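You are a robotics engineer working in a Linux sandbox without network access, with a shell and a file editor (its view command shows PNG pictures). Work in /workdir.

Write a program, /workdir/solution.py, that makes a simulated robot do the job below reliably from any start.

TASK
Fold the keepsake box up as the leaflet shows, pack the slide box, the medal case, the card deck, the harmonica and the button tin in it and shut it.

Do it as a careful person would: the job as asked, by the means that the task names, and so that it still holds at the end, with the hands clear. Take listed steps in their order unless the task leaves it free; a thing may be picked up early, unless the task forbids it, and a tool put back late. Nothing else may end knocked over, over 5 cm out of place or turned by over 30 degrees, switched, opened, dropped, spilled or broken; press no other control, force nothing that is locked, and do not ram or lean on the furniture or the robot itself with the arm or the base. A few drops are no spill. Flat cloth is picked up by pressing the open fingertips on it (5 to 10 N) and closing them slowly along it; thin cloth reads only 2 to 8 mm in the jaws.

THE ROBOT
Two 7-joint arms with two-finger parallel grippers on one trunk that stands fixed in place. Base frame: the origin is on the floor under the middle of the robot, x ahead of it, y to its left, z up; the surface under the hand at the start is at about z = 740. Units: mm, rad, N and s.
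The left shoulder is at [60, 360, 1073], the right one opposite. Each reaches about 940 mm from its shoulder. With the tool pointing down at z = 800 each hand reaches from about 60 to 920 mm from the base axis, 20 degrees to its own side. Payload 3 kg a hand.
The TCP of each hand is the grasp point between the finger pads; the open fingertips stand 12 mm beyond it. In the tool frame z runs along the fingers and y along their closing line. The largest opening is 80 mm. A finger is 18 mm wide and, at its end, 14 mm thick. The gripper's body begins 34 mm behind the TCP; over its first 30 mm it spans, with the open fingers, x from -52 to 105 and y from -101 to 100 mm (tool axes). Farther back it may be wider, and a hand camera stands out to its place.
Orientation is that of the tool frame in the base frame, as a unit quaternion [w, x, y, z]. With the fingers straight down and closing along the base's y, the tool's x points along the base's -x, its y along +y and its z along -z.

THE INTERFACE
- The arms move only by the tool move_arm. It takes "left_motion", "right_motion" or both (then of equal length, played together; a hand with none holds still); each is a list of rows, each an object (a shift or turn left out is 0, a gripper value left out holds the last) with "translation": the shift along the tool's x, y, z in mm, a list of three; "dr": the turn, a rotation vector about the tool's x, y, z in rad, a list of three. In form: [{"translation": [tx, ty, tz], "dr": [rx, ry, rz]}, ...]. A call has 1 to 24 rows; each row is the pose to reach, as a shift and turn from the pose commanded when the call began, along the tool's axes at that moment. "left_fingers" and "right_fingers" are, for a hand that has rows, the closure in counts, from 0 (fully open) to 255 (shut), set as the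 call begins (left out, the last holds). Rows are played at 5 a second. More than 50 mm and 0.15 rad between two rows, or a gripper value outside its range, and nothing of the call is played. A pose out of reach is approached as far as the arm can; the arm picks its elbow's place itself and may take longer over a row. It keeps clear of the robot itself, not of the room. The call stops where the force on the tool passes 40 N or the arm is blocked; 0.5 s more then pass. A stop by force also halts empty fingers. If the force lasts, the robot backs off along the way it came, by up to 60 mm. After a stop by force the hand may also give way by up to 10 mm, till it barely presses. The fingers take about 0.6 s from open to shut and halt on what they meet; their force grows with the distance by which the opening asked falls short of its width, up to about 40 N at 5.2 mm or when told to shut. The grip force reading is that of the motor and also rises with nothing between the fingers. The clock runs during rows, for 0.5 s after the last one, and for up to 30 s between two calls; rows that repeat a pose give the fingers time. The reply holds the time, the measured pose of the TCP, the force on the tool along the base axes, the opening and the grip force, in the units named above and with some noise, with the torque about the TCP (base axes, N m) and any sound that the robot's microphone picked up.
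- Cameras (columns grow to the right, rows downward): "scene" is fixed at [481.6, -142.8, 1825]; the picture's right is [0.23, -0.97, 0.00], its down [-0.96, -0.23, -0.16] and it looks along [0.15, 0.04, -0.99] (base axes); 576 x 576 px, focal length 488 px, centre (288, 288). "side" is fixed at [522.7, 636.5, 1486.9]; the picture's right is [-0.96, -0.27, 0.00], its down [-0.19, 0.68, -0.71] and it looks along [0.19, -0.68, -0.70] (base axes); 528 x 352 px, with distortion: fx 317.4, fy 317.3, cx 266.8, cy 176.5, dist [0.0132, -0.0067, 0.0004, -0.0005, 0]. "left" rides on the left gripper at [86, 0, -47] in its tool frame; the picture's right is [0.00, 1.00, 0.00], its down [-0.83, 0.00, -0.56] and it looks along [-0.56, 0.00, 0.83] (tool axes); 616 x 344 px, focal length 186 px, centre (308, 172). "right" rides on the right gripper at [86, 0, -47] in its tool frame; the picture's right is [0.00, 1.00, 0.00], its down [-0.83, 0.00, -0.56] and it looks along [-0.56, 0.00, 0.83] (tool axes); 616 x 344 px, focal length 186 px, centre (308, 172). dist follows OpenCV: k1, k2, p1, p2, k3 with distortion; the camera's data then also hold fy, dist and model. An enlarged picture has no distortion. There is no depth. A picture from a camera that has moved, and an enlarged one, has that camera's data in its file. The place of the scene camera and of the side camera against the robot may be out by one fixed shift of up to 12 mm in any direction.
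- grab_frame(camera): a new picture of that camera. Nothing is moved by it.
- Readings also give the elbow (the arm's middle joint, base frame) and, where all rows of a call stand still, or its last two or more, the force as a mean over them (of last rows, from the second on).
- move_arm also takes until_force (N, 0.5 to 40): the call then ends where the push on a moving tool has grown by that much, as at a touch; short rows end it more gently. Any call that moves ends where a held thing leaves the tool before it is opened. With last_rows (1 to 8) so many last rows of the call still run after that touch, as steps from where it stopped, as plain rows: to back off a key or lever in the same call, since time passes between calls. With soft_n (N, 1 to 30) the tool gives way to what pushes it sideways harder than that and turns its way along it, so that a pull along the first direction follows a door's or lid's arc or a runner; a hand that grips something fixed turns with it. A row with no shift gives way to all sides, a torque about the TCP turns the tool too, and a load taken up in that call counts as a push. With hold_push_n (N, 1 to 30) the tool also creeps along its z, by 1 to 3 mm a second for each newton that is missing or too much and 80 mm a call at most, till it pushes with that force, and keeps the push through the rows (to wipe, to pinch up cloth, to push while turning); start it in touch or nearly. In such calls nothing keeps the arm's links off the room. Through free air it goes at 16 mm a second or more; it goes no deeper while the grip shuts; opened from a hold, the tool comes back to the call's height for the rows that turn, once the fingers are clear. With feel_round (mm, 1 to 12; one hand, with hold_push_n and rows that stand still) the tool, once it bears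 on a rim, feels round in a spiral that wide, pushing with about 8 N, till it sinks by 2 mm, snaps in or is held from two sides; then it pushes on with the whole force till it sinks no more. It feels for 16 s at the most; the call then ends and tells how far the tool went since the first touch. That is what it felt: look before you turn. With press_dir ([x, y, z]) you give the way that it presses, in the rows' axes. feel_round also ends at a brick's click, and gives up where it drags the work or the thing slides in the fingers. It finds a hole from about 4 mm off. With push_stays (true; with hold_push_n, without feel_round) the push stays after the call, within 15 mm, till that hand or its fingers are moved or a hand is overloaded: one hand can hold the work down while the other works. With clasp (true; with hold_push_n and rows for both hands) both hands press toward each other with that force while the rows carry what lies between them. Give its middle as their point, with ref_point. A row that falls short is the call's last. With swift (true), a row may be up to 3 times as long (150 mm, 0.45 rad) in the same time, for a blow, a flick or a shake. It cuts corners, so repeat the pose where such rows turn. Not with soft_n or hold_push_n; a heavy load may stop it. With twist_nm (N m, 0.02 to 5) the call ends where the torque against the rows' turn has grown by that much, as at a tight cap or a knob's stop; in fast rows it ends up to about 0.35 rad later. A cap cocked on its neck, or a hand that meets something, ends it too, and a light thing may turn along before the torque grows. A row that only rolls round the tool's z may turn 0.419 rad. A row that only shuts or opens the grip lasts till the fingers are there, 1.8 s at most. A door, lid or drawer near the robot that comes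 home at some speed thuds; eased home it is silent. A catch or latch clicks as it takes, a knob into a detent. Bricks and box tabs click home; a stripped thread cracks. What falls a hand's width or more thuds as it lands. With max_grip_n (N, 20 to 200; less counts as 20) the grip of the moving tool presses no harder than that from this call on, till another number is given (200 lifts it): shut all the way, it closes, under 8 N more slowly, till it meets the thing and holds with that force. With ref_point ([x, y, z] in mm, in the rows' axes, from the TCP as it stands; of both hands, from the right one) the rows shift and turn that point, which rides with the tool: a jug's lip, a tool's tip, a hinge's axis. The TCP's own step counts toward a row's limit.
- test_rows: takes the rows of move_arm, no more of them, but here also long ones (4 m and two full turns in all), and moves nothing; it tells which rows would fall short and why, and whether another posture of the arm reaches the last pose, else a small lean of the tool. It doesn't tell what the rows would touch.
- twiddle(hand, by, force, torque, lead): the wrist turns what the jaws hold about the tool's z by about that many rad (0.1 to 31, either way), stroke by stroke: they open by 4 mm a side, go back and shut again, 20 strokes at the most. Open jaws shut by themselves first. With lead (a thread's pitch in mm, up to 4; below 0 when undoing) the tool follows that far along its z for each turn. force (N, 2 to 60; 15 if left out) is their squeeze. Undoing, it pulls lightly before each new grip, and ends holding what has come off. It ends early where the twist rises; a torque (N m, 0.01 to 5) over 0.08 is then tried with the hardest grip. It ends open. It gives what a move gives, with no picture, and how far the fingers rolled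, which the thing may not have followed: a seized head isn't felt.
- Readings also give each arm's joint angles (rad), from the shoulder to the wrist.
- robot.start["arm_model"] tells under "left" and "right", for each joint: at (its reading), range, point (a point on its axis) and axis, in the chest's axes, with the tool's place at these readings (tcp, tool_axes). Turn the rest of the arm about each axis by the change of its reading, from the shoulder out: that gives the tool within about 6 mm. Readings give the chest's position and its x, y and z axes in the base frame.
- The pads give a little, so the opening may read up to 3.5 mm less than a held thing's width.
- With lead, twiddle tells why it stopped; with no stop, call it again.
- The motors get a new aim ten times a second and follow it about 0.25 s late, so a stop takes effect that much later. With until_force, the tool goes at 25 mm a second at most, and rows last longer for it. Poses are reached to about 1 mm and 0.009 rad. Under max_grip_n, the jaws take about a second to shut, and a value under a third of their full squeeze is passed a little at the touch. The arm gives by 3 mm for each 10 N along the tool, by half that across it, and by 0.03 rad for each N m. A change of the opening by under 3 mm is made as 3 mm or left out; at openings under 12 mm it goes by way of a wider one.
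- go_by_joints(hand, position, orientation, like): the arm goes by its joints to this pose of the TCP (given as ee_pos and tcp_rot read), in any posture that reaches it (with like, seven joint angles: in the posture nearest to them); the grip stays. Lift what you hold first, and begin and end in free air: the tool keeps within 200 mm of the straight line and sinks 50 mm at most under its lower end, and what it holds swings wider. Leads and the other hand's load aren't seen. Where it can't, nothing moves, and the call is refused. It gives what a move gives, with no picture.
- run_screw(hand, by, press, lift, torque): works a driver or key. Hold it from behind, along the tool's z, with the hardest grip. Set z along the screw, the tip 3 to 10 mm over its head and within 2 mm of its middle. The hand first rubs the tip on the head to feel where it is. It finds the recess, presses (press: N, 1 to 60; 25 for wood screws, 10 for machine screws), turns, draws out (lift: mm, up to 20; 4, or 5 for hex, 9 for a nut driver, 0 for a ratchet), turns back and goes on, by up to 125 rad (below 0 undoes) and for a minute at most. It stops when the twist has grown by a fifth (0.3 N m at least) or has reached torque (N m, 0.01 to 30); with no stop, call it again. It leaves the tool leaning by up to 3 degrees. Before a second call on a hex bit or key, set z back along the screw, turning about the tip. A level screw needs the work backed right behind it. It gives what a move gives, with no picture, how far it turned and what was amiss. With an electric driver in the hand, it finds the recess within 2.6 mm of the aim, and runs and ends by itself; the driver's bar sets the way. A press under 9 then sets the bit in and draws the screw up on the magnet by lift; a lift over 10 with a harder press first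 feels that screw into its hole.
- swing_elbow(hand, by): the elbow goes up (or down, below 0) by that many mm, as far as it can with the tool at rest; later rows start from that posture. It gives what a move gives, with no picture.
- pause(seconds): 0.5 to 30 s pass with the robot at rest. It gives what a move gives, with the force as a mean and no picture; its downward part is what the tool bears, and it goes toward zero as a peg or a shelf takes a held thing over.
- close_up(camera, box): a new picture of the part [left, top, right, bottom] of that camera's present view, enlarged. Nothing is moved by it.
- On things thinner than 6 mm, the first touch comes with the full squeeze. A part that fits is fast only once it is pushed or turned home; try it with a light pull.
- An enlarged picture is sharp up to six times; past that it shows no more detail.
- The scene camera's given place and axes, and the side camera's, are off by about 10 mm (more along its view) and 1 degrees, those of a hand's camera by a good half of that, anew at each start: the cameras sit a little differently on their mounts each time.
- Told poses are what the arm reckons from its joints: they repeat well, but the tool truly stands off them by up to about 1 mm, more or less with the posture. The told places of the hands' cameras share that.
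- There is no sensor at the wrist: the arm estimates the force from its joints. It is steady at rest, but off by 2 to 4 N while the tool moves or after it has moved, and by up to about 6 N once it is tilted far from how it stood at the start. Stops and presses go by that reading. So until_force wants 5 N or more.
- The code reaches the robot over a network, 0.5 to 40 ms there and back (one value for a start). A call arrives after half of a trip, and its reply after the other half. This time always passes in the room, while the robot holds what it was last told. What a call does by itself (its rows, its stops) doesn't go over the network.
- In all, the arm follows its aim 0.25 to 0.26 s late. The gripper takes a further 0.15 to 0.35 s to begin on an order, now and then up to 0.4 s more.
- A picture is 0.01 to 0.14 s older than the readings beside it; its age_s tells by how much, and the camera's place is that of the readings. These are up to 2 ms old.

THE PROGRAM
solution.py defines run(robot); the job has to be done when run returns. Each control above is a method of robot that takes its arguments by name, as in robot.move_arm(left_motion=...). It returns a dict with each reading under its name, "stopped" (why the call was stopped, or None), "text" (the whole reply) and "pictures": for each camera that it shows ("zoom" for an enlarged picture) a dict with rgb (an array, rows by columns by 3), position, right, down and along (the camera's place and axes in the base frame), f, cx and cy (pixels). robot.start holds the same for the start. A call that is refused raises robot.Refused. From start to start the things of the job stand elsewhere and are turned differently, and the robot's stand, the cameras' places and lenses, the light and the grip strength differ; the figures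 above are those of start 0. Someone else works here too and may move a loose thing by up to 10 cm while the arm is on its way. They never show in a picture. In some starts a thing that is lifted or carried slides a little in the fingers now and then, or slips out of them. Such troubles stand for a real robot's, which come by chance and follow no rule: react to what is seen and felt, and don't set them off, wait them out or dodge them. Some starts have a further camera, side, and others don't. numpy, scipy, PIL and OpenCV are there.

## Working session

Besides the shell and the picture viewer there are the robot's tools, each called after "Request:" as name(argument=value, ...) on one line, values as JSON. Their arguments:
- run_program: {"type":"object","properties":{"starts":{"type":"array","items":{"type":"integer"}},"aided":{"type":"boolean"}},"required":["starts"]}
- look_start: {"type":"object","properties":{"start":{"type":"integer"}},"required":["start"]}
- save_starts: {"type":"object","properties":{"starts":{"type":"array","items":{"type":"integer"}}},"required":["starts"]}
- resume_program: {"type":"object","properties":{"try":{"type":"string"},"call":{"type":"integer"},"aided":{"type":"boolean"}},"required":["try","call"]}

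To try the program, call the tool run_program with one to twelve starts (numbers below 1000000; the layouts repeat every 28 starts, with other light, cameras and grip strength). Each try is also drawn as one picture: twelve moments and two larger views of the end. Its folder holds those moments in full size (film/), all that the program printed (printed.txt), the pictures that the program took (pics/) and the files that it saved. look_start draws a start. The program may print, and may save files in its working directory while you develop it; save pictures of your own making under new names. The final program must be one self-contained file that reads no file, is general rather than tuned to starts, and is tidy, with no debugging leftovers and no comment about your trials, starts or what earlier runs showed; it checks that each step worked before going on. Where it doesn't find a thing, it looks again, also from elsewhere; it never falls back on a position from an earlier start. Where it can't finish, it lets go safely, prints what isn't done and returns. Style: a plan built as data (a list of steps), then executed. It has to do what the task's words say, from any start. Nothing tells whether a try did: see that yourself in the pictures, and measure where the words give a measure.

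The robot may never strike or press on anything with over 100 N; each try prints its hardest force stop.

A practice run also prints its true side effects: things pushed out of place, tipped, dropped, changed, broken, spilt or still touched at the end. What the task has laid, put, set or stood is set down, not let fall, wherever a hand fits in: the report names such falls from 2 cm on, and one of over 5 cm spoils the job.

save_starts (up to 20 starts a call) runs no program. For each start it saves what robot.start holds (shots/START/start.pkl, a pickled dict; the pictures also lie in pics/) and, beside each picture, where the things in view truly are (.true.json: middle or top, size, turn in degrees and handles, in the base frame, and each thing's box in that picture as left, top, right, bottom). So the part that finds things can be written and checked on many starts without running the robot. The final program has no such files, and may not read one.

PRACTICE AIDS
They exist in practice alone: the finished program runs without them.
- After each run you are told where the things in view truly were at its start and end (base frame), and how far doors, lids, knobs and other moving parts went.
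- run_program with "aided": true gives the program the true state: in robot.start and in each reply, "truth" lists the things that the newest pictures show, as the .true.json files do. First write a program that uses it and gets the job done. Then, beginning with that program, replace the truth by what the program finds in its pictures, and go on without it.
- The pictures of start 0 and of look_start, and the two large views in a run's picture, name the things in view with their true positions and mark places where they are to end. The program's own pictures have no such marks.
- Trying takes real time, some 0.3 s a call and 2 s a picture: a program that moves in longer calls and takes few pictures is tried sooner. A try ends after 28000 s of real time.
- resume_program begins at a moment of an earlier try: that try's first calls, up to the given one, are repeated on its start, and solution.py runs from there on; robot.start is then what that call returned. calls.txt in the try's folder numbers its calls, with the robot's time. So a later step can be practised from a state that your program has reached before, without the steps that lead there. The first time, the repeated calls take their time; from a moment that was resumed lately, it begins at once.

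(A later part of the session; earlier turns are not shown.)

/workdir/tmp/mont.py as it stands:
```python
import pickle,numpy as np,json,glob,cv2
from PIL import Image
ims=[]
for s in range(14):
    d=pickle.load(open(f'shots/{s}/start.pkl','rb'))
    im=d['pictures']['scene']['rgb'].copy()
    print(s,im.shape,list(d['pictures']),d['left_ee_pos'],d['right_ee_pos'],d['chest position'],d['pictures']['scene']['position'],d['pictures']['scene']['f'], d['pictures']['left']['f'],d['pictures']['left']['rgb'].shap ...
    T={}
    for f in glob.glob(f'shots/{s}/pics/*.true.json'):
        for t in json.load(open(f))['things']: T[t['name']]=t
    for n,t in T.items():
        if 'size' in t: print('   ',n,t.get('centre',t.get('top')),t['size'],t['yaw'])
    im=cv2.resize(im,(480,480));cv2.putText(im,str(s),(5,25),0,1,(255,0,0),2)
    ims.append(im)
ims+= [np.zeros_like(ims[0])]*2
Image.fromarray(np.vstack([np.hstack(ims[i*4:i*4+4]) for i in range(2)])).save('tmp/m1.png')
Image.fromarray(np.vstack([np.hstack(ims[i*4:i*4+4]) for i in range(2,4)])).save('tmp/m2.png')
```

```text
truly, parts that move: keepsake box inner wall turns from 90 (shut) to 0 (open) degrees: 0 at the start, -6.2 to 99.9 on the way, 89.5 at the end; keepsake box wall top turns from 90 (shut) to 0 (open) degrees: -0 at the start, -0.2 to 103.9 on the way, 89.7 at the end; keepsake box front wall turns from 90 (shut) to 0 (open) degrees: -0 at the start, -0.1 to 90.5 on the way, 89.4 at the end; keepsake box left front ear turns from 90 (shut) to 0 (open) degrees: -0 at the start, -76.7 to 146.3 on the way, 89.6 at the end; keepsake box right front ear turns from 90 (shut) to 0 (open) degrees: -0 at the start, -77.3 to 145 on the way, 89.6 at the end; keepsake box left lid wing turns from 90 (shut) to 0 (open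) degrees: 0 at the start, 0 to 160.2 on the way, 93.4 at the end; keepsake box left back ear turns from 90 (shut) to 0 (open) degrees: 0 at the start, -77.1 to 151.8 on the way, 89.4 at the end; keepsake box lid turns from 90 (shut) to 0 (open) degrees: 0 at the start, -2.1 to 92.9 on the way, 92.9 at the end
The box is folded, packed and shut.

start 17: the program ran to its end; ended at 1860 s after 1385 calls; force stops 0; side effects: none; picture: runs/104_start17/film.png
truly, at the start (base frame, mm): keepsake box middle [672.0, 3.0, 741.0], turned 13.0 degrees; slide box middle [758.0, 425.0, 750.0], turned 2.0 degrees; keepsake box inside top [672.0, 5.0, 743.0], turned 13.0 degrees; medal case middle [803.0, 548.0, 750.0], turned 124.0 degrees; card deck middle [572.0, -395.0, 749.0], turned 29.0 degrees; harmonica middle [783.0, -348.0, 749.0], turned -54.0 degrees; button tin middle [644.0, -269.0, 750.0], turned -52.0 degrees; keepsake box lid middle [615.0, 256.0, 741.0], turned to 0.0 degrees (shut 90.0, open 0.0); keepsake box left lid wing middle [500.0, 233.0, 741.0], turned to 0.0 degrees (shut 90.0, open 0.0); keepsake box back wall middle [643.0, 132.0, 741.0], turned to -0.0 degrees (shut 90.0, open 0.0); keepsake box left front ear middle [577.0, -154.0, 741.0], turned to -0.0 degrees (shut 90.0, open 0.0); keepsake box left back ear middle [519.0, 104.0, 741.0], turned to 0.0 degrees (shut 90.0, open 0.0); keepsake box lid flap middle [588.0, 375.0, 741.0], turned to 0.0 degrees (shut 90.0, open 0.0); keepsake box inner wall middle [714.0, -182.0, 741.0], turned to 0.0 degrees (shut 90.0, open 0.0); keepsake box right lid wing middle [728.0, 285.0, 741.0], turned to 0.0 degrees (shut 90.0, open 0.0); keepsake box wall top middle [707.0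, -154.0, 741.0], turned to -0.0 degrees (shut 90.0, open 0.0)
truly, at the end (base frame, mm): keepsake box middle [622.0, -211.0, 741.0], turned -1.0 degrees; slide box middle [660.0, -250.0, 753.0], turned -91.0 degrees; keepsake box inside top [622.0, -209.0, 743.0], turned -1.0 degrees; medal case middle [665.0, -168.0, 753.0], turned 89.0 degrees; card deck middle [584.0, -244.0, 752.0], turned -2.0 degrees; harmonica middle [589.0, -140.0, 752.0], turned -1.0 degrees; button tin middle [580.0, -185.0, 753.0], turned 36.0 degrees; keepsake box left front ear middle [548.0, -313.0, 767.0], turned to 89.6 degrees (shut 90.0, open 0.0); keepsake box left side middle [520.0, -209.0, 767.0], turned to 89.8 degrees (shut 90.0, open 0.0); keepsake box left lid wing middle [525.0, -206.0, 771.0], turned to 91.8 degrees (shut 90.0, open 0.0); keepsake box wall top middle [620.0, -314.0, 793.0], turned to 90.1 degrees (shut 90.0, open 0.0); keepsake box front wall middle [620.0, -318.0, 767.0], turned to 89.4 degrees (shut 90.0, open 0.0); keepsake box inner wall middle [620.0, -311.0, 767.0], turned to 89.1 degrees (shut 90.0, open 0.0); keepsake box lid flap middle [620.0, -306.0, 769.0], turned to 86.8 degrees (shut 90.0, open 0.0); keepsake box lid middle [622.0, -204.0, 791.0], turned to 93.0 degrees (shut 90.0, open 0.0); keepsake box right front ear middle [692.0, -315.0, 767.0], turned to 89.6 degrees (shut 90.0, open 0.0)
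truly, parts that move: keepsake box lid turns from 90 (shut) to 0 (open) degrees: 0 at the start, -2.3 to 93 on the way, 93 at the end; keepsake box left lid wing turns from 90 (shut) to 0 (open) degrees: 0 at the start, 0 to 156.3 on the way, 91.8 at the end; keepsake box back wall turns from 90 (shut) to 0 (open) degrees: -0 at the start, -0.4 to 90.5 on the way, 87.6 at the end; keepsake box left front ear turns from 90 (shut) to 0 (open) degrees: -0 at the start, -74.9 to 146.3 on the way, 89.6 at the end; keepsake box left back ear turns from 90 (shut) to 0 (open) degrees: 0 at the start, -75.4 to 151 on the way, 89.5 at the end; keepsake box lid flap turns from 90 (shut) to 0 (open) degrees: 0 at the start, 0 to 105.6 on the way, 86.8 at the end; keepsake box inner wall turns from 90 (shut) to 0 (open) degrees: 0 at the start, -6.1 to 104.2 on the way, 89.1 at the end; keepsake box right lid wing turns from 90 (shut) to 0 (open) degrees: 0 at the start, 0 to 166.8 on the way, 97.7 at the end
The box is folded, packed and shut.

start 18: the program ran to its end; ended at 1716 s after 1339 calls; force stops 3, the hardest at 43 N; side effects: none; picture: runs/104_start18/film.png
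truly, at the start (base frame, mm): keepsake box middle [656.0, -96.0, 741.0], turned 15.0 degrees; slide box middle [623.0, 404.0, 750.0], turned -120.0 degrees; keepsake box inside top [655.0, -95.0, 743.0], turned 15.0 degrees; medal case middle [736.0, 318.0, 750.0], turned -107.0 degrees; card deck middle [668.0, -475.0, 749.0], turned 94.0 degrees; harmonica middle [855.0, -394.0, 749.0], turned 158.0 degrees; button tin middle [874.0, -294.0, 750.0], turned 177.0 degrees; keepsake box lid middle [590.0, 154.0, 741.0], turned to 0.0 degrees (shut 90.0, open 0.0); keepsake box left front ear middle [567.0, -257.0, 741.0], turned to -0.0 degrees (shut 90.0, open 0.0); keepsake box lid flap middle [558.0, 273.0, 741.0], turned to 0.0 degrees (shut 90.0, open 0.0); keepsake box right lid wing middle [702.0, 188.0, 741.0], turned to 0.0 degrees (shut 90.0, open 0.0); keepsake box inner wall middle [704.0, -280.0, 741.0], turned to 0.0 degrees (shut 90.0, open 0.0); keepsake box wall top middle [697.0, -252.0, 741.0], turned to -0.0 degrees (shut 90.0, open 0.0); keepsake box front wall middle [690.0, -224.0, 741.0], turned to -0.0 degrees (shut 90.0, open 0.0); keepsake box left lid wing middle [475.0, 128.0, 741.0], turned to 0.0 degrees (shut 90.0, open 0.0); keepsake box back wall middle [622.0, 31.0, 741.0], turned to -0.0 degrees (shut 90.0, open 0.0)
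truly, at the end (base frame, mm): keepsake box middle [621.0, -216.0, 741.0], turned -1.0 degrees; slide box middle [659.0, -255.0, 753.0], turned 89.0 degrees; keepsake box inside top [621.0, -215.0, 743.0], turned -1.0 degrees; medal case middle [664.0, -174.0, 753.0], turned 89.0 degrees; card deck middle [582.0, -251.0, 752.0], turned -1.0 degrees; harmonica middle [588.0, -151.0, 752.0], turned 180.0 degrees; button tin middle [581.0, -190.0, 753.0], turned -93.0 degrees; keepsake box left front ear middle [547.0, -319.0, 767.0], turned to 89.6 degrees (shut 90.0, open 0.0); keepsake box left side middle [519.0, -215.0, 767.0], turned to 89.7 degrees (shut 90.0, open 0.0); keepsake box left lid wing middle [525.0, -211.0, 771.0], turned to 93.1 degrees (shut 90.0, open 0.0); keepsake box wall top middle [619.0, -320.0, 793.0], turned to 89.3 degrees (shut 90.0, open 0.0); keepsake box front wall middle [619.0, -323.0, 767.0], turned to 89.4 degrees (shut 90.0, open 0.0); keepsake box inner wall middle [619.0, -316.0, 768.0], turned to 89.9 degrees (shut 90.0, open 0.0); keepsake box lid flap middle [619.0, -312.0, 769.0], turned to 86.7 degrees (shut 90.0, open 0.0); keepsake box lid middle [621.0, -209.0, 791.0], turned to 93.0 degrees (shut 90.0, open 0.0); keepsake box right front ear middle [692.0, -321.0, 767.0], turned to 89.6 degrees (shut 90.0, open 0.0)
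truly, parts that move: keepsake box lid turns from 90 (shut) to 0 (open) degrees: 0 at the start, -1.8 to 93 on the way, 93 at the end; keepsake box left front ear turns from 90 (shut) to 0 (open) degrees: -0 at the start, -77.1 to 143.4 on the way, 89.6 at the end; keepsake box lid flap turns from 90 (shut) to 0 (open) degrees: 0 at the start, 0 to 106.9 on the way, 86.7 at the end; keepsake box right lid wing turns from 90 (shut) to 0 (open) degrees: 0 at the start, 0 to 161.4 on the way, 93.8 at the end; keepsake box inner wall turns from 90 (shut) to 0 (open) degrees: 0 at the start, -6.1 to 109.2 on the way, 89.9 at the end; keepsake box wall top turns from 90 (shut) to 0 (open) degrees: -0 at the start, -0.2 to 104 on the way, 89.3 at the end; keepsake box front wall turns from 90 (shut) to 0 (open) degrees: -0 at the start, -0.1 to 90.7 on the way, 89.4 at the end; keepsake box left lid wing turns from 90 (shut) to 0 (open) degrees: 0 at the start, 0 to 159.8 on the way, 93.1 at the end
The box is folded, packed and shut.

start 19: the program ran to its end; ended at 1603 s after 1230 calls; force stops 2, the hardest at 46 N; side effects: none; picture: runs/104_start19/film.png
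truly, at the start (base frame, mm): keepsake box middle [669.0, 17.0, 741.0], turned 19.0 degrees; slide box middle [633.0, 573.0, 750.0], turned 114.0 degrees; keepsake box inside top [669.0, 18.0, 743.0], turned 19.0 degrees; medal case middle [645.0, 448.0, 750.0], turned -9.0 degrees; card deck middle [589.0, -385.0, 749.0], turned -129.0 degrees; harmonica middle [889.0, -252.0, 749.0], turned -114.0 degrees; button tin middle [733.0, -322.0, 750.0], turned -139.0 degrees; keepsake box left lid wing middle [472.0, 227.0, 741.0], turned to 0.0 degrees (shut 90.0, open 0.0); keepsake box left back ear middle [506.0, 100.0, 741.0], turned to 0.0 degrees (shut 90.0, open 0.0); keepsake box lid middle [584.0, 262.0, 741.0], turned to 0.0 degrees (shut 90.0, open 0.0); keepsake box back wall middle [626.0, 142.0, 741.0], turned to -0.0 degrees (shut 90.0, open 0.0); keepsake box lid flap middle [544.0, 378.0, 741.0], turned to 0.0 degrees (shut 90.0, open 0.0); keepsake box left side middle [549.0, -25.0, 741.0], turned to 0.0 degrees (shut 90.0, open 0.0); keepsake box right lid wing middle [694.0, 303.0, 741.0], turned to 0.0 degrees (shut 90.0, open 0.0); keepsake box right back ear middle [746.0, 183.0, 741.0], turned to 0.0 degrees (shut 90.0, open 0.0); keepsake box left front ear middle [592.0, -150.0, 741.0], turned to -0.0 degrees (shut 90.0, open 0.0)
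truly, at the end (base frame, mm): keepsake box middle [642.0, -30.0, 741.0], turned -1.0 degrees; slide box middle [679.0, -71.0, 753.0], turned 89.0 degrees; keepsake box inside top [642.0, -29.0, 743.0], turned -1.0 degrees; medal case middle [685.0, 10.0, 753.0], turned -91.0 degrees; card deck middle [603.0, -65.0, 752.0], turned 179.0 degrees; harmonica middle [608.0, 40.0, 752.0], turned 179.0 degrees; button tin middle [733.0, -322.0, 750.0], turned -139.0 degrees; keepsake box left lid wing middle [549.0, 233.0, 767.0], turned to 92.5 degrees (shut 90.0, open 0.0); keepsake box lid flap middle [646.0, 342.0, 766.0], turned to 54.8 degrees (shut 90.0, open 0.0); keepsake box left front ear middle [569.0, -133.0, 766.0], turned to 89.6 degrees (shut 90.0, open 0.0); keepsake box lid middle [645.0, 229.0, 746.0], turned to -2.1 degrees (shut 90.0, open 0.0); keepsake box wall top middle [641.0, -134.0, 792.0], turned to 90.8 degrees (shut 90.0, open 0.0); keepsake box front wall middle [641.0, -137.0, 767.0], turned to 89.4 degrees (shut 90.0, open 0.0); keepsake box left back ear middle [571.0, 77.0, 766.0], turned to 82.5 degrees (shut 90.0, open 0.0)
truly, parts that move: keepsake box left lid wing turns from 90 (shut) to 0 (open) degrees: 0 at the start, 0 to 157.8 on the way, 92.5 at the end; keepsake box left back ear turns from 90 (shut) to 0 (open) degrees: 0 at the start, -75.6 to 152.9 on the way, 82.5 at the end; keepsake box lid turns from 90 (shut) to 0 (open) degrees: 0 at the start, -2.1 to 9.1 on the way, -2.1 at the end; keepsake box back wall turns from 90 (shut) to 0 (open) degrees: -0 at the start, -0.3 to 56.8 on the way, 3.2 at the end; keepsake box lid flap turns from 90 (shut) to 0 (open) degrees: 0 at the start, 0 to 107.4 on the way, 54.8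 at the end; keepsake box left side turns from 90 (shut) to 0 (open) degrees: 0 at the start, 0 to 161.4 on the way, 91.4 at the end; keepsake box right lid wing turns from 90 (shut) to 0 (open) degrees: 0 at the start, 0 to 167.1 on the way, 98.1 at the end; keepsake box right back ear turns from 90 (shut) to 0 (open) degrees: 0 at the start, -78.2 to 148.1 on the way, 85.4 at the end
Gave up: the button tin cannot be reached. Not done: pack the button tin; draw the box along; raise the back wall and the lid; bring the lid down and tuck its flap in; press the lid shut; take the hands clear

start 20: the program ran to its end; ended at 1739 s after 1237 calls; force stops 1, the hardest at 40 N; side effects: none; picture: runs/104_start20/film.png
truly, at the start (base frame, mm): keepsake box middle [629.0, -232.0, 741.0], turned -8.0 degrees; slide box middle [582.0, 439.0, 750.0], turned 102.0 degrees; keepsake box inside top [629.0, -231.0, 743.0], turned -8.0 degrees; medal case middle [635.0, 335.0, 750.0], turned 8.0 degrees; card deck middle [551.0, -575.0, 749.0], turned 148.0 degrees; harmonica middle [937.0, -375.0, 749.0], turned 48.0 degrees; button tin middle [750.0, -513.0, 750.0], turned 141.0 degrees; keepsake box front wall middle [611.0, -364.0, 741.0], turned to -0.0 degrees (shut 90.0, open 0.0); keepsake box wall top middle [607.0, -392.0, 741.0], turned to -0.0 degrees (shut 90.0, open 0.0); keepsake box inner wall middle [603.0, -420.0, 741.0], turned to 0.0 degrees (shut 90.0, open 0.0); keepsake box left front ear middle [485.0, -347.0, 741.0], turned to -0.0 degrees (shut 90.0, open 0.0); keepsake box left lid wing middle [548.0, 44.0, 741.0], turned to 0.0 degrees (shut 90.0, open 0.0); keepsake box left back ear middle [520.0, -85.0,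 741.0], turned to 0.0 degrees (shut 90.0, open 0.0); keepsake box left side middle [503.0, -215.0, 741.0], turned to 0.0 degrees (shut 90.0, open 0.0); keepsake box right front ear middle [737.0, -381.0, 741.0], turned to -0.0 degrees (shut 90.0, open 0.0); keepsake box right side middle [755.0, -249.0, 741.0], turned to 0.0 degrees (shut 90.0, open 0.0)
truly, at the end (base frame, mm): keepsake box middle [619.0, -215.0, 741.0], turned -1.0 degrees; slide box middle [659.0, -252.0, 753.0], turned 89.0 degrees; keepsake box inside top [619.0, -213.0, 743.0], turned -1.0 degrees; medal case middle [664.0, -170.0, 753.0], turned -90.0 degrees; card deck middle [580.0, -247.0, 752.0], turned 179.0 degrees; harmonica middle [585.0, -144.0, 752.0], turned -1.0 degrees; button tin middle [581.0, -189.0, 753.0], turned -131.0 degrees; keepsake box left front ear middle [545.0, -317.0, 767.0], turned to 89.6 degrees (shut 90.0, open 0.0); keepsake box left side middle [517.0, -213.0, 767.0], turned to 89.6 degrees (shut 90.0, open 0.0); keepsake box left lid wing middle [523.0, -210.0, 771.0], turned to 92.9 degrees (shut 90.0, open 0.0); keepsake box wall top middle [618.0, -318.0, 793.0], turned to 90.0 degrees (shut 90.0, open 0.0); keepsake box front wall middle [618.0, -322.0, 767.0], turned to 89.4 degrees (shut 90.0, open 0.0); keepsake box inner wall middle [618.0, -314.0, 767.0], turned to 89.2 degrees (shut 90.0, open 0.0); keepsake box lid flap middle [618.0, -310.0, 769.0], turned to 86.7 degrees (shut 90.0, open 0.0); keepsake box lid middle [619.0, -208.0, 791.0], turned to 93.0 degrees (shut 90.0, open 0.0); keepsake box right front ear middle [690.0, -319.0, 767.0], turned to 89.6 degrees (shut 90.0, open 0.0)
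truly, parts that move: keepsake box front wall turns from 90 (shut) to 0 (open) degrees: -0 at the start, -0.1 to 90.6 on the way, 89.4 at the end; keepsake box wall top turns from 90 (shut) to 0 (open) degrees: -0 at the start, -0.2 to 105.2 on the way, 90 at the end; keepsake box inner wall turns from 90 (shut) to 0 (open) degrees: 0 at the start, -6 to 100.3 on the way, 89.2 at the end; keepsake box left front ear turns from 90 (shut) to 0 (open) degrees: -0 at the start, -76.3 to 143.5 on the way, 89.6 at the end; keepsake box left lid wing turns from 90 (shut) to 0 (open) degrees: 0 at the start, 0 to 159.3 on the way, 92.9 at the end; keepsake box left back ear turns from 90 (shut) to 0 (open) degrees: 0 at the start, -76.8 to 150.3 on the way, 89.4 at the end; keepsake box left side turns from 90 (shut) to 0 (open) degrees: 0 at the start, 0 to 161.7 on the way, 89.6 at the end; keepsake box right front ear turns from 90 (shut) to 0 (open) degrees: -0 at the start, -77.5 to 144.9 on the way, 89.6 at the end
The box is folded, packed and shut.

start 21: the program ran to its end; ended at 1742 s after 1354 calls; force stops 3, the hardest at 44 N; side effects: none; picture: runs/104_start21/film.png
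truly, at the start (base frame, mm): keepsake box middle [650.0, -139.0, 741.0], turned 14.0 degrees; slide box middle [600.0, 352.0, 750.0], turned -162.0 degrees; keepsake box inside top [649.0, -137.0, 743.0], turned 14.0 degrees; medal case middle [768.0, 265.0, 750.0], turned 150.0 degrees; card deck middle [574.0, -488.0, 749.0], turned 89.0 degrees; harmonica middle [670.0, -592.0, 749.0], turned 148.0 degrees; button tin middle [845.0, -459.0, 750.0], turned 157.0 degrees; keepsake box lid middle [587.0, 112.0, 741.0], turned to 0.0 degrees (shut 90.0, open 0.0); keepsake box right lid wing middle [700.0, 144.0, 741.0], turned to 0.0 degrees (shut 90.0, open 0.0); keepsake box lid flap middle [557.0, 231.0, 741.0], turned to 0.0 degrees (shut 90.0, open 0.0); keepsake box left lid wing middle [472.0, 87.0, 741.0], turned to 0.0 degrees (shut 90.0, open 0.0); keepsake box left front ear middle [559.0, -299.0, 741.0], turned to -0.0 degrees (shut 90.0, open 0.0); keepsake box back wall middle [618.0, -11.0, 741.0], turned to -0.0 degrees (shut 90.0, open 0.0); keepsake box right back ear middle [741.0, 20.0, 741.0], turned to 0.0 degrees (shut 90.0, open 0.0); keepsake box inner wall middle [696.0, -323.0, 741.0], turned to 0.0 degrees (shut 90.0, open 0.0); keepsake box left back ear middle [495.0, -42.0, 741.0], turned to 0.0 degrees (shut 90.0, open 0.0)
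truly, at the end (base frame, mm): keepsake box middle [619.0, -207.0, 741.0], turned 0.0 degrees; slide box middle [660.0, -244.0, 753.0], turned 90.0 degrees; keepsake box inside top [619.0, -205.0, 743.0], turned 0.0 degrees; medal case middle [663.0, -164.0, 753.0], turned 90.0 degrees; card deck middle [581.0, -241.0, 752.0], turned 0.0 degrees; harmonica middle [587.0, -136.0, 752.0], turned 180.0 degrees; button tin middle [580.0, -180.0, 753.0], turned -113.0 degrees; keepsake box left front ear middle [546.0, -310.0, 767.0], turned to 89.6 degrees (shut 90.0, open 0.0); keepsake box left side middle [517.0, -206.0, 767.0], turned to 89.4 degrees (shut 90.0, open 0.0); keepsake box left lid wing middle [523.0, -203.0, 771.0], turned to 91.6 degrees (shut 90.0, open 0.0); keepsake box wall top middle [619.0, -310.0, 793.0], turned to 89.3 degrees (shut 90.0, open 0.0); keepsake box front wall middle [619.0, -314.0, 767.0], turned to 89.4 degrees (shut 90.0, open 0.0); keepsake box inner wall middle [619.0, -307.0, 768.0], turned to 89.9 degrees (shut 90.0, open 0.0); keepsake box lid flap middle [619.0, -302.0, 769.0], turned to 86.6 degrees (shut 90.0, open 0.0); keepsake box lid middle [619.0, -200.0, 791.0], turned to 93.2 degrees (shut 90.0, open 0.0); keepsake box right front ear middle [691.0, -311.0, 767.0], turned to 89.6 degrees (shut 90.0, open 0.0)
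truly, parts that move: keepsake box lid turns from 90 (shut) to 0 (open) degrees: 0 at the start, -1.8 to 93.2 on the way, 93.2 at the end; keepsake box right lid wing turns from 90 (shut) to 0 (open) degrees: 0 at the start, 0 to 162.9 on the way, 95.1 at the end; keepsake box lid flap turns from 90 (shut) to 0 (open) degrees: 0 at the start, 0 to 110.8 on the way, 86.6 at the end; keepsake box left lid wing turns from 90 (shut) to 0 (open) degrees: 0 at the start, 0 to 157.1 on the way, 91.6 at the end; keepsake box left front ear turns from 90 (shut) to 0 (open) degrees: -0 at the start, -77.5 to 145 on the way, 89.6 at the end; keepsake box back wall turns from 90 (shut) to 0 (open) degrees: -0 at the start, -0.3 to 90.5 on the way, 87.6 at the end; keepsake box right back ear turns from 90 (shut) to 0 (open) degrees: 0 at the start, -77.9 to 149.1 on the way, 89.5 at the end; keepsake box inner wall turns from 90 (shut) to 0 (open) degrees: 0 at the start, -0.1 to 99.5 on the way, 89.9 at the end
The box is folded, packed and shut.

start 22: the program ran to its end; ended at 1654 s after 1226 calls; force stops 4, the hardest at 50 N; side effects: none; picture: runs/104_start22/film.png
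truly, at the start (base frame, mm): keepsake box middle [618.0, -70.0, 741.0], turned 2.0 degrees; slide box middle [661.0, 445.0, 750.0], turned -159.0 degrees; keepsake box inside top [618.0, -68.0, 743.0], turned 2.0 degrees; medal case middle [767.0, 482.0, 750.0], turned -111.0 degrees; card deck middle [579.0, -422.0, 749.0], turned 127.0 degrees; harmonica middle [679.0, -512.0, 749.0], turned 67.0 degrees; button tin middle [806.0, -290.0, 750.0], turned -8.0 degrees; keepsake box lid middle [610.0, 189.0, 741.0], turned to 0.0 degrees (shut 90.0, open 0.0); keepsake box back wall middle [614.0, 62.0, 741.0], turned to -0.0 degrees (shut 90.0, open 0.0); keepsake box left lid wing middle [492.0, 189.0, 741.0], turned to 0.0 degrees (shut 90.0, open 0.0); keepsake box right lid wing middle [727.0, 196.0, 741.0], turned to 0.0 degrees (shut 90.0, open 0.0); keepsake box left back ear middle [487.0, 57.0, 741.0], turned to 0.0 degrees (shut 90.0, open 0.0); keepsake box lid flap middle [606.0, 311.0, 741.0], turned to 0.0 degrees (shut 90.0, open 0.0); keepsake box right back ear middle [741.0, 66.0, 741.0], turned to 0.0 degrees (shut 90.0, open 0.0); keepsake box inner wall middle [625.0, -260.0, 741.0], turned to 0.0 degrees (shut 90.0, open 0.0); keepsake box wall top middle [624.0, -231.0, 741.0], turned to -0.0 degrees (shut 90.0, open 0.0)
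truly, at the end (base frame, mm): keepsake box middle [619.0, -216.0, 741.0], turned 0.0 degrees; slide box middle [658.0, -255.0, 753.0], turned 91.0 degrees; keepsake box inside top [619.0, -215.0, 743.0], turned 0.0 degrees; medal case middle [662.0, -173.0, 753.0], turned 90.0 degrees; card deck middle [580.0, -250.0, 752.0], turned -180.0 degrees; harmonica middle [585.0, -147.0, 752.0], turned 0.0 degrees; button tin middle [579.0, -190.0, 753.0], turned 81.0 degrees; keepsake box left front ear middle [547.0, -320.0, 767.0], turned to 89.6 degrees (shut 90.0, open 0.0); keepsake box left side middle [517.0, -217.0, 767.0], turned to 89.9 degrees (shut 90.0, open 0.0); keepsake box left lid wing middle [524.0, -213.0, 772.0], turned to 94.9 degrees (shut 90.0, open 0.0); keepsake box wall top middle [619.0, -320.0, 793.0], turned to 90.3 degrees (shut 90.0, open 0.0); keepsake box front wall middle [619.0, -323.0, 767.0], turned to 89.4 degrees (shut 90.0, open 0.0); keepsake box lid flap middle [619.0, -311.0, 770.0], turned to 86.9 degrees (shut 90.0, open 0.0); keepsake box inner wall middle [619.0, -316.0, 767.0], turned to 88.9 degrees (shut 90.0, open 0.0); keepsake box lid middle [619.0, -209.0, 792.0], turned to 92.8 degrees (shut 90.0, open 0.0); keepsake box right front ear middle [691.0, -319.0, 767.0], turned to 89.6 degrees (shut 90.0, open 0.0)
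truly, parts that move: keepsake box lid turns from 90 (shut) to 0 (open) degrees: 0 at the start, -2.2 to 92.8 on the way, 92.8 at the end; keepsake box back wall turns from 90 (shut) to 0 (open) degrees: -0 at the start, -0.4 to 90.5 on the way, 87.6 at the end; keepsake box left lid wing turns from 90 (shut) to 0 (open) degrees: 0 at the start, 0 to 163.2 on the way, 94.9 at the end; keepsake box right lid wing turns from 90 (shut) to 0 (open) degrees: 0 at the start, 0 to 166.9 on the way, 97.1 at the end; keepsake box left back ear turns from 90 (shut) to 0 (open) degrees: 0 at the start, -77.2 to 150.6 on the way, 89.5 at the end; keepsake box lid flap turns from 90 (shut) to 0 (open) degrees: 0 at the start, 0 to 110.3 on the way, 86.9 at the end; keepsake box right back ear turns from 90 (shut) to 0 (open) degrees: 0 at the start, -77.1 to 152.4 on the way, 89.5 at the end; keepsake box inner wall turns from 90 (shut) to 0 (open) degrees: 0 at the start, -6.1 to 99.8 on the way, 88.9 at the end
The box is folded, packed and shut.

start 23: the program ran to its end; ended at 1932 s after 1435 calls; force stops 4, the hardest at 41 N; side effects: none; picture: runs/104_start23/film.png
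truly, at the start (base frame, mm): keepsake box middle [714.0, -45.0, 741.0], turned 8.0 degrees; slide box middle [625.0, 495.0, 750.0], turned -164.0 degrees; keepsake box inside top [714.0, -43.0, 743.0], turned 8.0 degrees; medal case middle [779.0, 471.0, 750.0], turned -74.0 degrees; card deck middle [689.0, -427.0, 749.0], turned 29.0 degrees; harmonica middle [892.0, -318.0, 749.0], turned -66.0 degrees; button tin middle [795.0, -336.0, 750.0], turned -121.0 degrees; keepsake box left lid wing middle [559.0, 198.0, 741.0], turned to 0.0 degrees (shut 90.0, open 0.0); keepsake box left back ear middle [569.0, 67.0, 741.0], turned to 0.0 degrees (shut 90.0, open 0.0); keepsake box lid middle [676.0, 211.0, 741.0], turned to 0.0 degrees (shut 90.0, open 0.0); keepsake box left front ear middle [608.0, -195.0, 741.0], turned to -0.0 degrees (shut 90.0, open 0.0); keepsake box lid flap middle [658.0, 333.0, 741.0], turned to 0.0 degrees (shut 90.0, open 0.0); keepsake box back wall middle [695.0, 86.0, 741.0], turned to -0.0 degrees (shut 90.0, open 0.0); keepsake box left side middle [588.0, -64.0, 741.0], turned to 0.0 degrees (shut 90.0, open 0.0); keepsake box inner wall middle [742.0, -232.0, 741.0], turned to 0.0 degrees (shut 90.0, open 0.0); keepsake box wall top middle [738.0, -204.0, 741.0], turned to -0.0 degrees (shut 90.0, open 0.0)
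truly, at the end (base frame, mm): keepsake box middle [619.0, -215.0, 741.0], turned -1.0 degrees; slide box middle [658.0, -250.0, 753.0], turned 90.0 degrees; keepsake box inside top [619.0, -213.0, 743.0], turned -1.0 degrees; medal case middle [663.0, -172.0, 753.0], turned -91.0 degrees; card deck middle [580.0, -248.0, 752.0], turned -1.0 degrees; harmonica middle [589.0, -145.0, 752.0], turned -1.0 degrees; button tin middle [580.0, -188.0, 753.0], turned -32.0 degrees; keepsake box left front ear middle [545.0, -317.0, 767.0], turned to 89.6 degrees (shut 90.0, open 0.0); keepsake box left side middle [518.0, -213.0, 767.0], turned to 89.8 degrees (shut 90.0, open 0.0); keepsake box left lid wing middle [524.0, -209.0, 771.0], turned to 94.2 degrees (shut 90.0, open 0.0); keepsake box wall top middle [617.0, -318.0, 793.0], turned to 89.5 degrees (shut 90.0, open 0.0); keepsake box front wall middle [617.0, -321.0, 767.0], turned to 89.4 degrees (shut 90.0, open 0.0); keepsake box inner wall middle [617.0, -314.0, 768.0], turned to 89.7 degrees (shut 90.0, open 0.0); keepsake box lid flap middle [617.0, -310.0, 769.0], turned to 86.7 degrees (shut 90.0, open 0.0); keepsake box lid middle [619.0, -208.0, 791.0], turned to 93.0 degrees (shut 90.0, open 0.0); keepsake box right front ear middle [689.0, -319.0, 767.0], turned to 89.6 degrees (shut 90.0, open 0.0)
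truly, parts that move: keepsake box left lid wing turns from 90 (shut) to 0 (open) degrees: 0 at the start, 0 to 161.4 on the way, 94.2 at the end; keepsake box left back ear turns from 90 (shut) to 0 (open) degrees: 0 at the start, -77.2 to 150.4 on the way, 89.5 at the end; keepsake box lid turns from 90 (shut) to 0 (open) degrees: 0 at the start, -2.3 to 93 on the way, 93 at the end; keepsake box left front ear turns from 90 (shut) to 0 (open) degrees: -0 at the start, -76.8 to 145.6 on the way, 89.6 at the end; keepsake box lid flap turns from 90 (shut) to 0 (open) degrees: 0 at the start, 0 to 111.8 on the way, 86.7 at the end; keepsake box back wall turns from 90 (shut) to 0 (open) degrees: -0 at the start, -0.3 to 90.5 on the way, 87.6 at the end; keepsake box left side turns from 90 (shut) to 0 (open) degrees: 0 at the start, 0 to 161.8 on the way, 89.8 at the end; keepsake box inner wall turns from 90 (shut) to 0 (open) degrees: 0 at the start, -6.3 to 108.5 on the way, 89.7 at the end
The box is folded, packed and shut.

start 24: the program ran to its end; ended at 1703 s after 1285 calls; force stops 2, the hardest at 45 N; side effects: none; picture: runs/104_start24/film.png
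truly, at the start (base frame, mm): keepsake box middle [599.0, -123.0, 741.0], turned 8.0 degrees; slide box middle [806.0, 380.0, 750.0], turned 148.0 degrees; keepsake box inside top [599.0, -122.0, 743.0], turned 8.0 degrees; medal case middle [647.0, 330.0, 750.0], turned -35.0 degrees; card deck middle [622.0, -418.0, 749.0], turned -20.0 degrees; harmonica middle [635.0, -576.0, 749.0], turned 5.0 degrees; button tin middle [836.0, -337.0, 750.0], turned -106.0 degrees; keepsake box lid middle [562.0, 133.0, 741.0], turned to 0.0 degrees (shut 90.0, open 0.0); keepsake box left lid wing middle [445.0, 120.0, 741.0], turned to 0.0 degrees (shut 90.0, open 0.0); keepsake box back wall middle [580.0, 7.0, 741.0], turned to -0.0 degrees (shut 90.0, open 0.0); keepsake box left back ear middle [455.0, -11.0, 741.0], turned to 0.0 degrees (shut 90.0, open 0.0); keepsake box right lid wing middle [678.0, 153.0, 741.0], turned to 0.0 degrees (shut 90.0, open 0.0); keepsake box lid flap middle [545.0, 254.0, 741.0], turned to 0.0 degrees (shut 90.0, open 0.0); keepsake box inner wall middle [626.0, -311.0, 741.0], turned to 0.0 degrees (shut 90.0, open 0.0); keepsake box right back ear middle [706.0, 25.0, 741.0], turned to 0.0 degrees (shut 90.0, open 0.0); keepsake box wall top middle [622.0, -283.0, 741.0], turned to -0.0 degrees (shut 90.0, open 0.0)
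truly, at the end (base frame, mm): keepsake box middle [621.0, -213.0, 741.0], turned 0.0 degrees; slide box middle [660.0, -249.0, 753.0], turned 90.0 degrees; keepsake box inside top [621.0, -211.0, 743.0], turned 0.0 degrees; medal case middle [663.0, -170.0, 753.0], turned -90.0 degrees; card deck middle [583.0, -247.0, 752.0], turned 0.0 degrees; harmonica middle [589.0, -142.0, 752.0], turned -1.0 degrees; button tin middle [580.0, -187.0, 753.0], turned -16.0 degrees; keepsake box left front ear middle [548.0, -316.0, 767.0], turned to 89.6 degrees (shut 90.0, open 0.0); keepsake box left side middle [519.0, -212.0, 767.0], turned to 89.3 degrees (shut 90.0, open 0.0); keepsake box left lid wing middle [525.0, -209.0, 772.0], turned to 92.9 degrees (shut 90.0, open 0.0); keepsake box wall top middle [620.0, -316.0, 793.0], turned to 89.5 degrees (shut 90.0, open 0.0); keepsake box front wall middle [620.0, -320.0, 767.0], turned to 89.4 degrees (shut 90.0, open 0.0); keepsake box lid flap middle [620.0, -308.0, 770.0], turned to 86.9 degrees (shut 90.0, open 0.0); keepsake box inner wall middle [620.0, -312.0, 768.0], turned to 89.7 degrees (shut 90.0, open 0.0); keepsake box lid middle [621.0, -206.0, 792.0], turned to 92.8 degrees (shut 90.0, open 0.0); keepsake box right front ear middle [692.0, -316.0, 767.0], turned to 89.6 degrees (shut 90.0, open 0.0)
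truly, parts that move: keepsake box lid turns from 90 (shut) to 0 (open) degrees: 0 at the start, -2.1 to 92.8 on the way, 92.8 at the end; keepsake box left lid wing turns from 90 (shut) to 0 (open) degrees: 0 at the start, 0 to 159.6 on the way, 92.9 at the end; keepsake box back wall turns from 90 (shut) to 0 (open) degrees: -0 at the start, -0.3 to 90.5 on the way, 87.6 at the end; keepsake box left back ear turns from 90 (shut) to 0 (open) degrees: 0 at the start, -76.8 to 150.8 on the way, 89.5 at the end; keepsake box right lid wing turns from 90 (shut) to 0 (open) degrees: 0 at the start, 0 to 165.8 on the way, 97.4 at the end; keepsake box lid flap turns from 90 (shut) to 0 (open) degrees: 0 at the start, 0 to 112.1 on the way, 86.9 at the end; keepsake box inner wall turns from 90 (shut) to 0 (open) degrees: 0 at the start, -0.3 to 99.8 on the way, 89.7 at the end; keepsake box right back ear turns from 90 (shut) to 0 (open) degrees: 0 at the start, -78.4 to 150.9 on the way, 89.5 at the end
The box is folded, packed and shut.

start 25: the program ran to its end; ended at 1683 s after 1290 calls; force stops 1, the hardest at 43 N; side effects: none; picture: runs/104_start25/film.png
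truly, at the start (base frame, mm): keepsake box middle [665.0, 14.0, 741.0], turned 22.0 degrees; slide box middle [756.0, 361.0, 750.0], turned -108.0 degrees; keepsake box inside top [664.0, 15.0, 743.0], turned 22.0 degrees; medal case middle [764.0, 517.0, 750.0], turned -43.0 degrees; card deck middle [513.0, -311.0, 749.0], turned 94.0 degrees; harmonica middle [701.0, -331.0, 749.0], turned -74.0 degrees; button tin middle [860.0, -268.0, 750.0], turned 147.0 degrees; keepsake box lid middle [568.0, 254.0, 741.0], turned to 0.0 degrees (shut 90.0, open 0.0); keepsake box back wall middle [616.0, 136.0, 741.0], turned to -0.0 degrees (shut 90.0, open 0.0); keepsake box left lid wing middle [458.0, 214.0, 741.0], turned to 0.0 degrees (shut 90.0, open 0.0); keepsake box left front ear middle [597.0, -157.0, 741.0], turned to -0.0 degrees (shut 90.0, open 0.0); keepsake box right lid wing middle [676.0, 301.0, 741.0], turned to 0.0 degrees (shut 90.0, open 0.0); keepsake box left back ear middle [498.0, 88.0, 741.0], turned to 0.0 degrees (shut 90.0, open 0.0); keepsake box lid flap middle [522.0, 368.0, 741.0], turned to 0.0 degrees (shut 90.0, open 0.0); keepsake box right back ear middle [734.0, 183.0, 741.0], turned to 0.0 degrees (shut 90.0, open 0.0); keepsake box left side middle [547.0, -34.0, 741.0], turned to 0.0 degrees (shut 90.0, open 0.0)
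truly, at the end (base frame, mm): keepsake box middle [620.0, -213.0, 741.0], turned 0.0 degrees; slide box middle [660.0, -251.0, 753.0], turned 90.0 degrees; keepsake box inside top [620.0, -211.0, 743.0], turned 0.0 degrees; medal case middle [664.0, -172.0, 753.0], turned -90.0 degrees; card deck middle [582.0, -248.0, 752.0], turned 0.0 degrees; harmonica middle [587.0, -141.0, 752.0], turned 1.0 degrees; button tin middle [581.0, -189.0, 753.0], turned -123.0 degrees; keepsake box left front ear middle [548.0, -316.0, 767.0], turned to 89.6 degrees (shut 90.0, open 0.0); keepsake box left side middle [519.0, -213.0, 767.0], turned to 89.4 degrees (shut 90.0, open 0.0); keepsake box left lid wing middle [525.0, -209.0, 771.0], turned to 93.8 degrees (shut 90.0, open 0.0); keepsake box wall top middle [621.0, -316.0, 793.0], turned to 90.2 degrees (shut 90.0, open 0.0); keepsake box front wall middle [621.0, -319.0, 767.0], turned to 89.4 degrees (shut 90.0, open 0.0); keepsake box inner wall middle [621.0, -312.0, 767.0], turned to 89.0 degrees (shut 90.0, open 0.0); keepsake box lid flap middle [621.0, -308.0, 768.0], turned to 86.4 degrees (shut 90.0, open 0.0); keepsake box lid middle [620.0, -206.0, 791.0], turned to 93.3 degrees (shut 90.0, open 0.0); keepsake box right front ear middle [693.0, -316.0, 767.0], turned to 89.6 degrees (shut 90.0, open 0.0)
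truly, parts that move: keepsake box lid turns from 90 (shut) to 0 (open) degrees: 0 at the start, -2.2 to 93.3 on the way, 93.3 at the end; keepsake box back wall turns from 90 (shut) to 0 (open) degrees: -0 at the start, -0.4 to 90.5 on the way, 87.6 at the end; keepsake box left lid wing turns from 90 (shut) to 0 (open) degrees: 0 at the start, 0 to 160.9 on the way, 93.8 at the end; keepsake box left front ear turns from 90 (shut) to 0 (open) degrees: -0 at the start, -76.6 to 143.8 on the way, 89.6 at the end; keepsake box right lid wing turns from 90 (shut) to 0 (open) degrees: 0 at the start, 0 to 161.8 on the way, 94.5 at the end; keepsake box left back ear turns from 90 (shut) to 0 (open) degrees: 0 at the start, -77 to 150.3 on the way, 89.5 at the end; keepsake box lid flap turns from 90 (shut) to 0 (open) degrees: 0 at the start, 0 to 105.2 on the way, 86.4 at the end; keepsake box right back ear turns from 90 (shut) to 0 (open) degrees: 0 at the start, -78.7 to 150.5 on the way, 89.5 at the end
The box is folded, packed and shut.
```

```bash
cd /workdir; cp solution.py sol_104.py; tail -62 runs/104_start14/calls.txt | awk '{printf "%s:%s:%s  ", $1,$2,$4}'; echo; ls runs/104_start14/pics | grep png | tail -32 | tr '\n' ' '; echo; tail -40 runs/104_start19/calls.txt | awk '{printf "%s:%s:%s  ", $1,$2,$4}'; ls runs/104_start19/pics | grep png | tail -14 | tr '\n' ' '; cat dev/mont.py
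```

```text
190:227.5:move_arm  191:228.7:move_arm  192:229.8:move_arm  193:234.3:pause  194:235.5:move_arm  195:236.6:move_arm  196:237.8:move_arm  197:238.5:move_arm  198:239.4:move_arm  199:241.1:move_arm  200:242.2:pause  201:242.2:grab_frame  202:243.8:move_arm  203:244.8:pause  204:244.8:grab_frame  205:246.0:move_arm  206:249.3:move_arm  207:250.4:pause  208:250.4:grab_frame  209:253.8:move_arm  210:254.8:pause  211:254.8:grab_frame  212:256.4:move_arm  213:257.4:pause  214:257.5:grab_frame  215:258.7:move_arm  216:262.0:move_arm  217:263.0:pause  218:263.1:grab_frame  219:266.5:move_arm  220:267.6:pause  221:267.6:grab_frame  222:269.3:move_arm  223:270.3:pause  224:270.4:grab_frame  225:271.6:move_arm  226:274.9:move_arm  227:275.9:pause  228:276.0:grab_frame  229:279.4:move_arm  230:280.4:pause  231:280.5:grab_frame  232:282.0:move_arm  233:283.1:pause  234:283.1:grab_frame  235:284.3:move_arm  236:287.6:move_arm  237:288.6:pause  238:288.7:grab_frame  239:292.1:move_arm  240:293.1:pause  241:293.2:grab_frame  242:294.9:move_arm  243:295.9:pause  244:295.9:grab_frame  245:297.1:move_arm  246:300.5:move_arm  247:301.5:pause  248:301.5:grab_frame  249:303.4:move_arm  250:304.7:move_arm  251:307.1:go_by_joints  
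047_right.png 050_right.png 054_right.png 060_left.png 062_right.png 067_left.png 079_left.png 083_left.png 095_left.png 101_right.png 105_right.png 134_right.png 137_right.png 170_right.png 173_right.png 188_right.png 192_right.png 233_right.png 236_right.png 240_right.png 243_right.png 247_right.png 251_right.png 254_right.png 258_right.png 262_right.png 265_right.png 268_right.png 273_right.png 276_right.png 279_right.png 283_right.png 
1191:1565.2:pause  1192:1565.2:grab_frame  1193:1567.2:move_arm  1194:1568.2:pause  1195:1568.2:grab_frame  1196:1569.9:move_arm  1197:1571.0:pause  1198:1571.0:grab_frame  1199:1572.6:move_arm  1200:1573.6:pause  1201:1573.6:grab_frame  1202:1575.6:move_arm  1203:1576.7:pause  1204:1576.7:grab_frame  1205:1578.4:move_arm  1206:1579.4:pause  1207:1579.4:grab_frame  1208:1581.0:move_arm  1209:1582.0:pause  1210:1582.0:grab_frame  1211:1584.1:move_arm  1212:1585.1:pause  1213:1585.1:grab_frame  1214:1586.8:move_arm  1215:1587.8:pause  1216:1587.8:grab_frame  1217:1589.4:move_arm  1218:1590.4:pause  1219:1590.5:grab_frame  1220:1592.5:move_arm  1221:1593.5:pause  1222:1593.5:grab_frame  1223:1595.2:move_arm  1224:1596.2:pause  1225:1596.2:grab_frame  1226:1598.0:move_arm  1227:1599.0:pause  1228:1599.1:grab_frame  1229:1600.9:move_arm  1230:1602.9:go_by_joints  847_left.png 870_left.png 873_left.png 895_left.png 898_left.png 901_left.png 904_left.png 942_left.png 945_left.png 975_left.png 978_left.png 983_right.png 992_right.png 997_left.png #!/usr/bin/env python3
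# mont.py out cols width files...
import sys,cv2,numpy as np,os
out,cols,w=sys.argv[1],int(sys.argv[2]),int(sys.argv[3]); ims=[]
for f in sys.argv[4:]:
    im=cv2.imread(f); h=int(im.shape[0]*w/im.shape[1]); im=cv2.resize(im,(w,h),interpolation=cv2.INTER_AREA if w<im.shape[1] else cv2.INTER_CUBIC)
    cv2.putText(im,os.path.basename(f)[:-4],(3,14),0,0.5,(0,0,255),1); ims.append(im)
rows=[]
for i in range(0,len(ims),cols):
    r=ims[i:i+cols]; H=max(x.shape[0] for x in r)
    r=[np.pad(x,((0,H-x.shape[0]),(0,0),(0,0))) for x in r]+[np.zeros((H,w,3),np.uint8)]*(cols-len(r))
    rows.append(np.hstack(r))
cv2.imwrite(out,np.vstack(rows))
```

View /workdir/runs/104_start14/film.png

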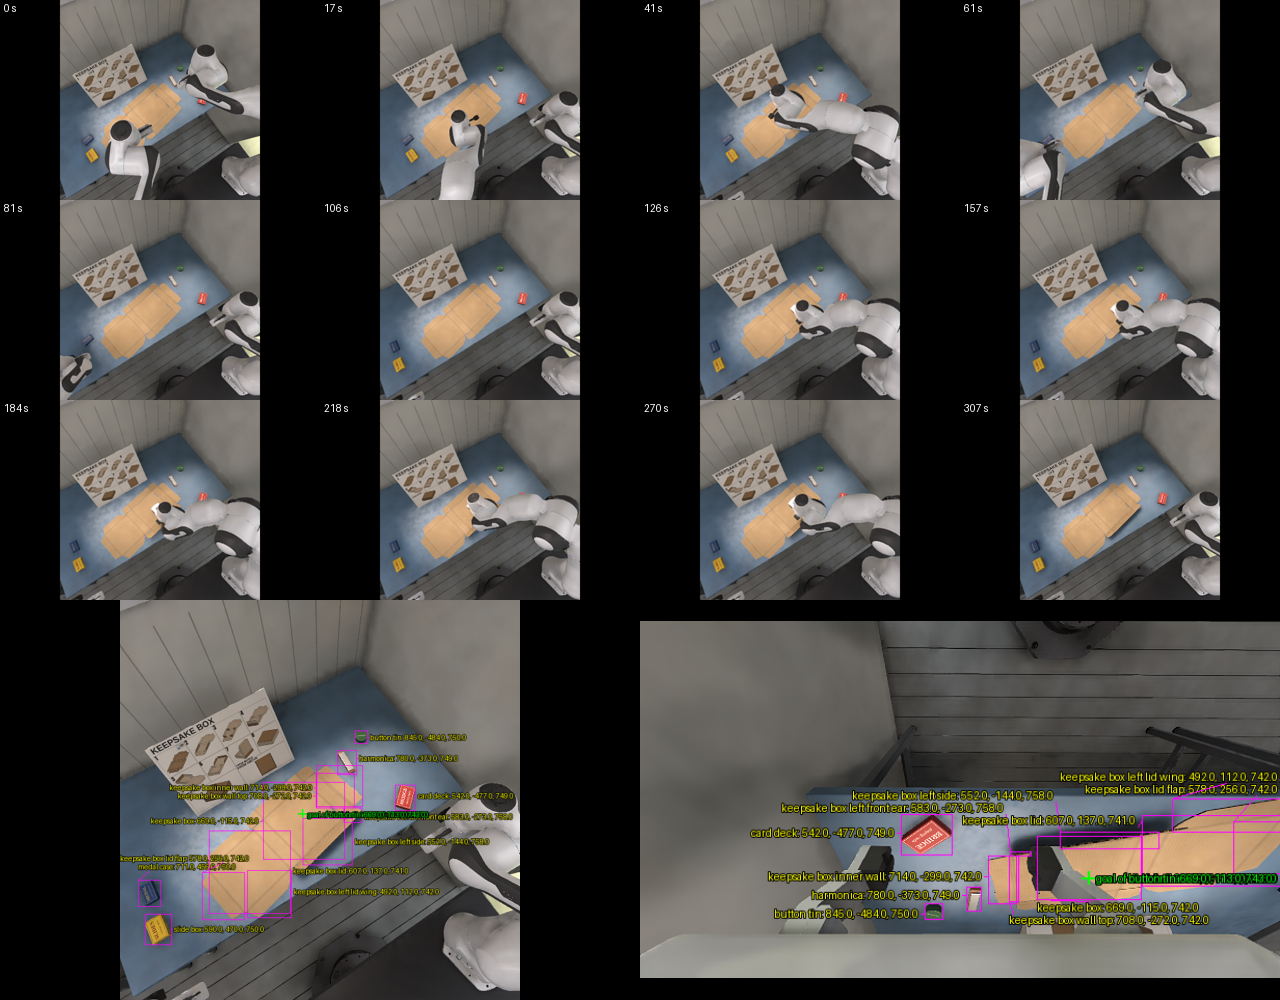

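```bash
cd /workdir; p=runs/104_start14/pics; python3 dev/mont.py tmp/m.png 2 616 $p/188_right.png $p/192_right.png $p/233_right.png $p/236_right.png $p/240_right.png $p/283_right.png; ls runs/104_start19/pics | grep png | sort -n | tail -16 | tr '\n' ' '; p=runs/104_start19/pics; python3 dev/mont.py tmp/m2.png 2 616 $(ls $p | grep png | sort -n | tail -6 | sed "s|^|$p/|")
```

```text
1249_right.png 1252_right.png 1255_right.png 1258_right.png 1261_right.png 1264_right.png 1267_right.png 1270_right.png 1273_right.png 1276_right.png 1279_right.png 1282_right.png 1285_right.png 1288_right.png 1291_right.png 1294_right.png 
```

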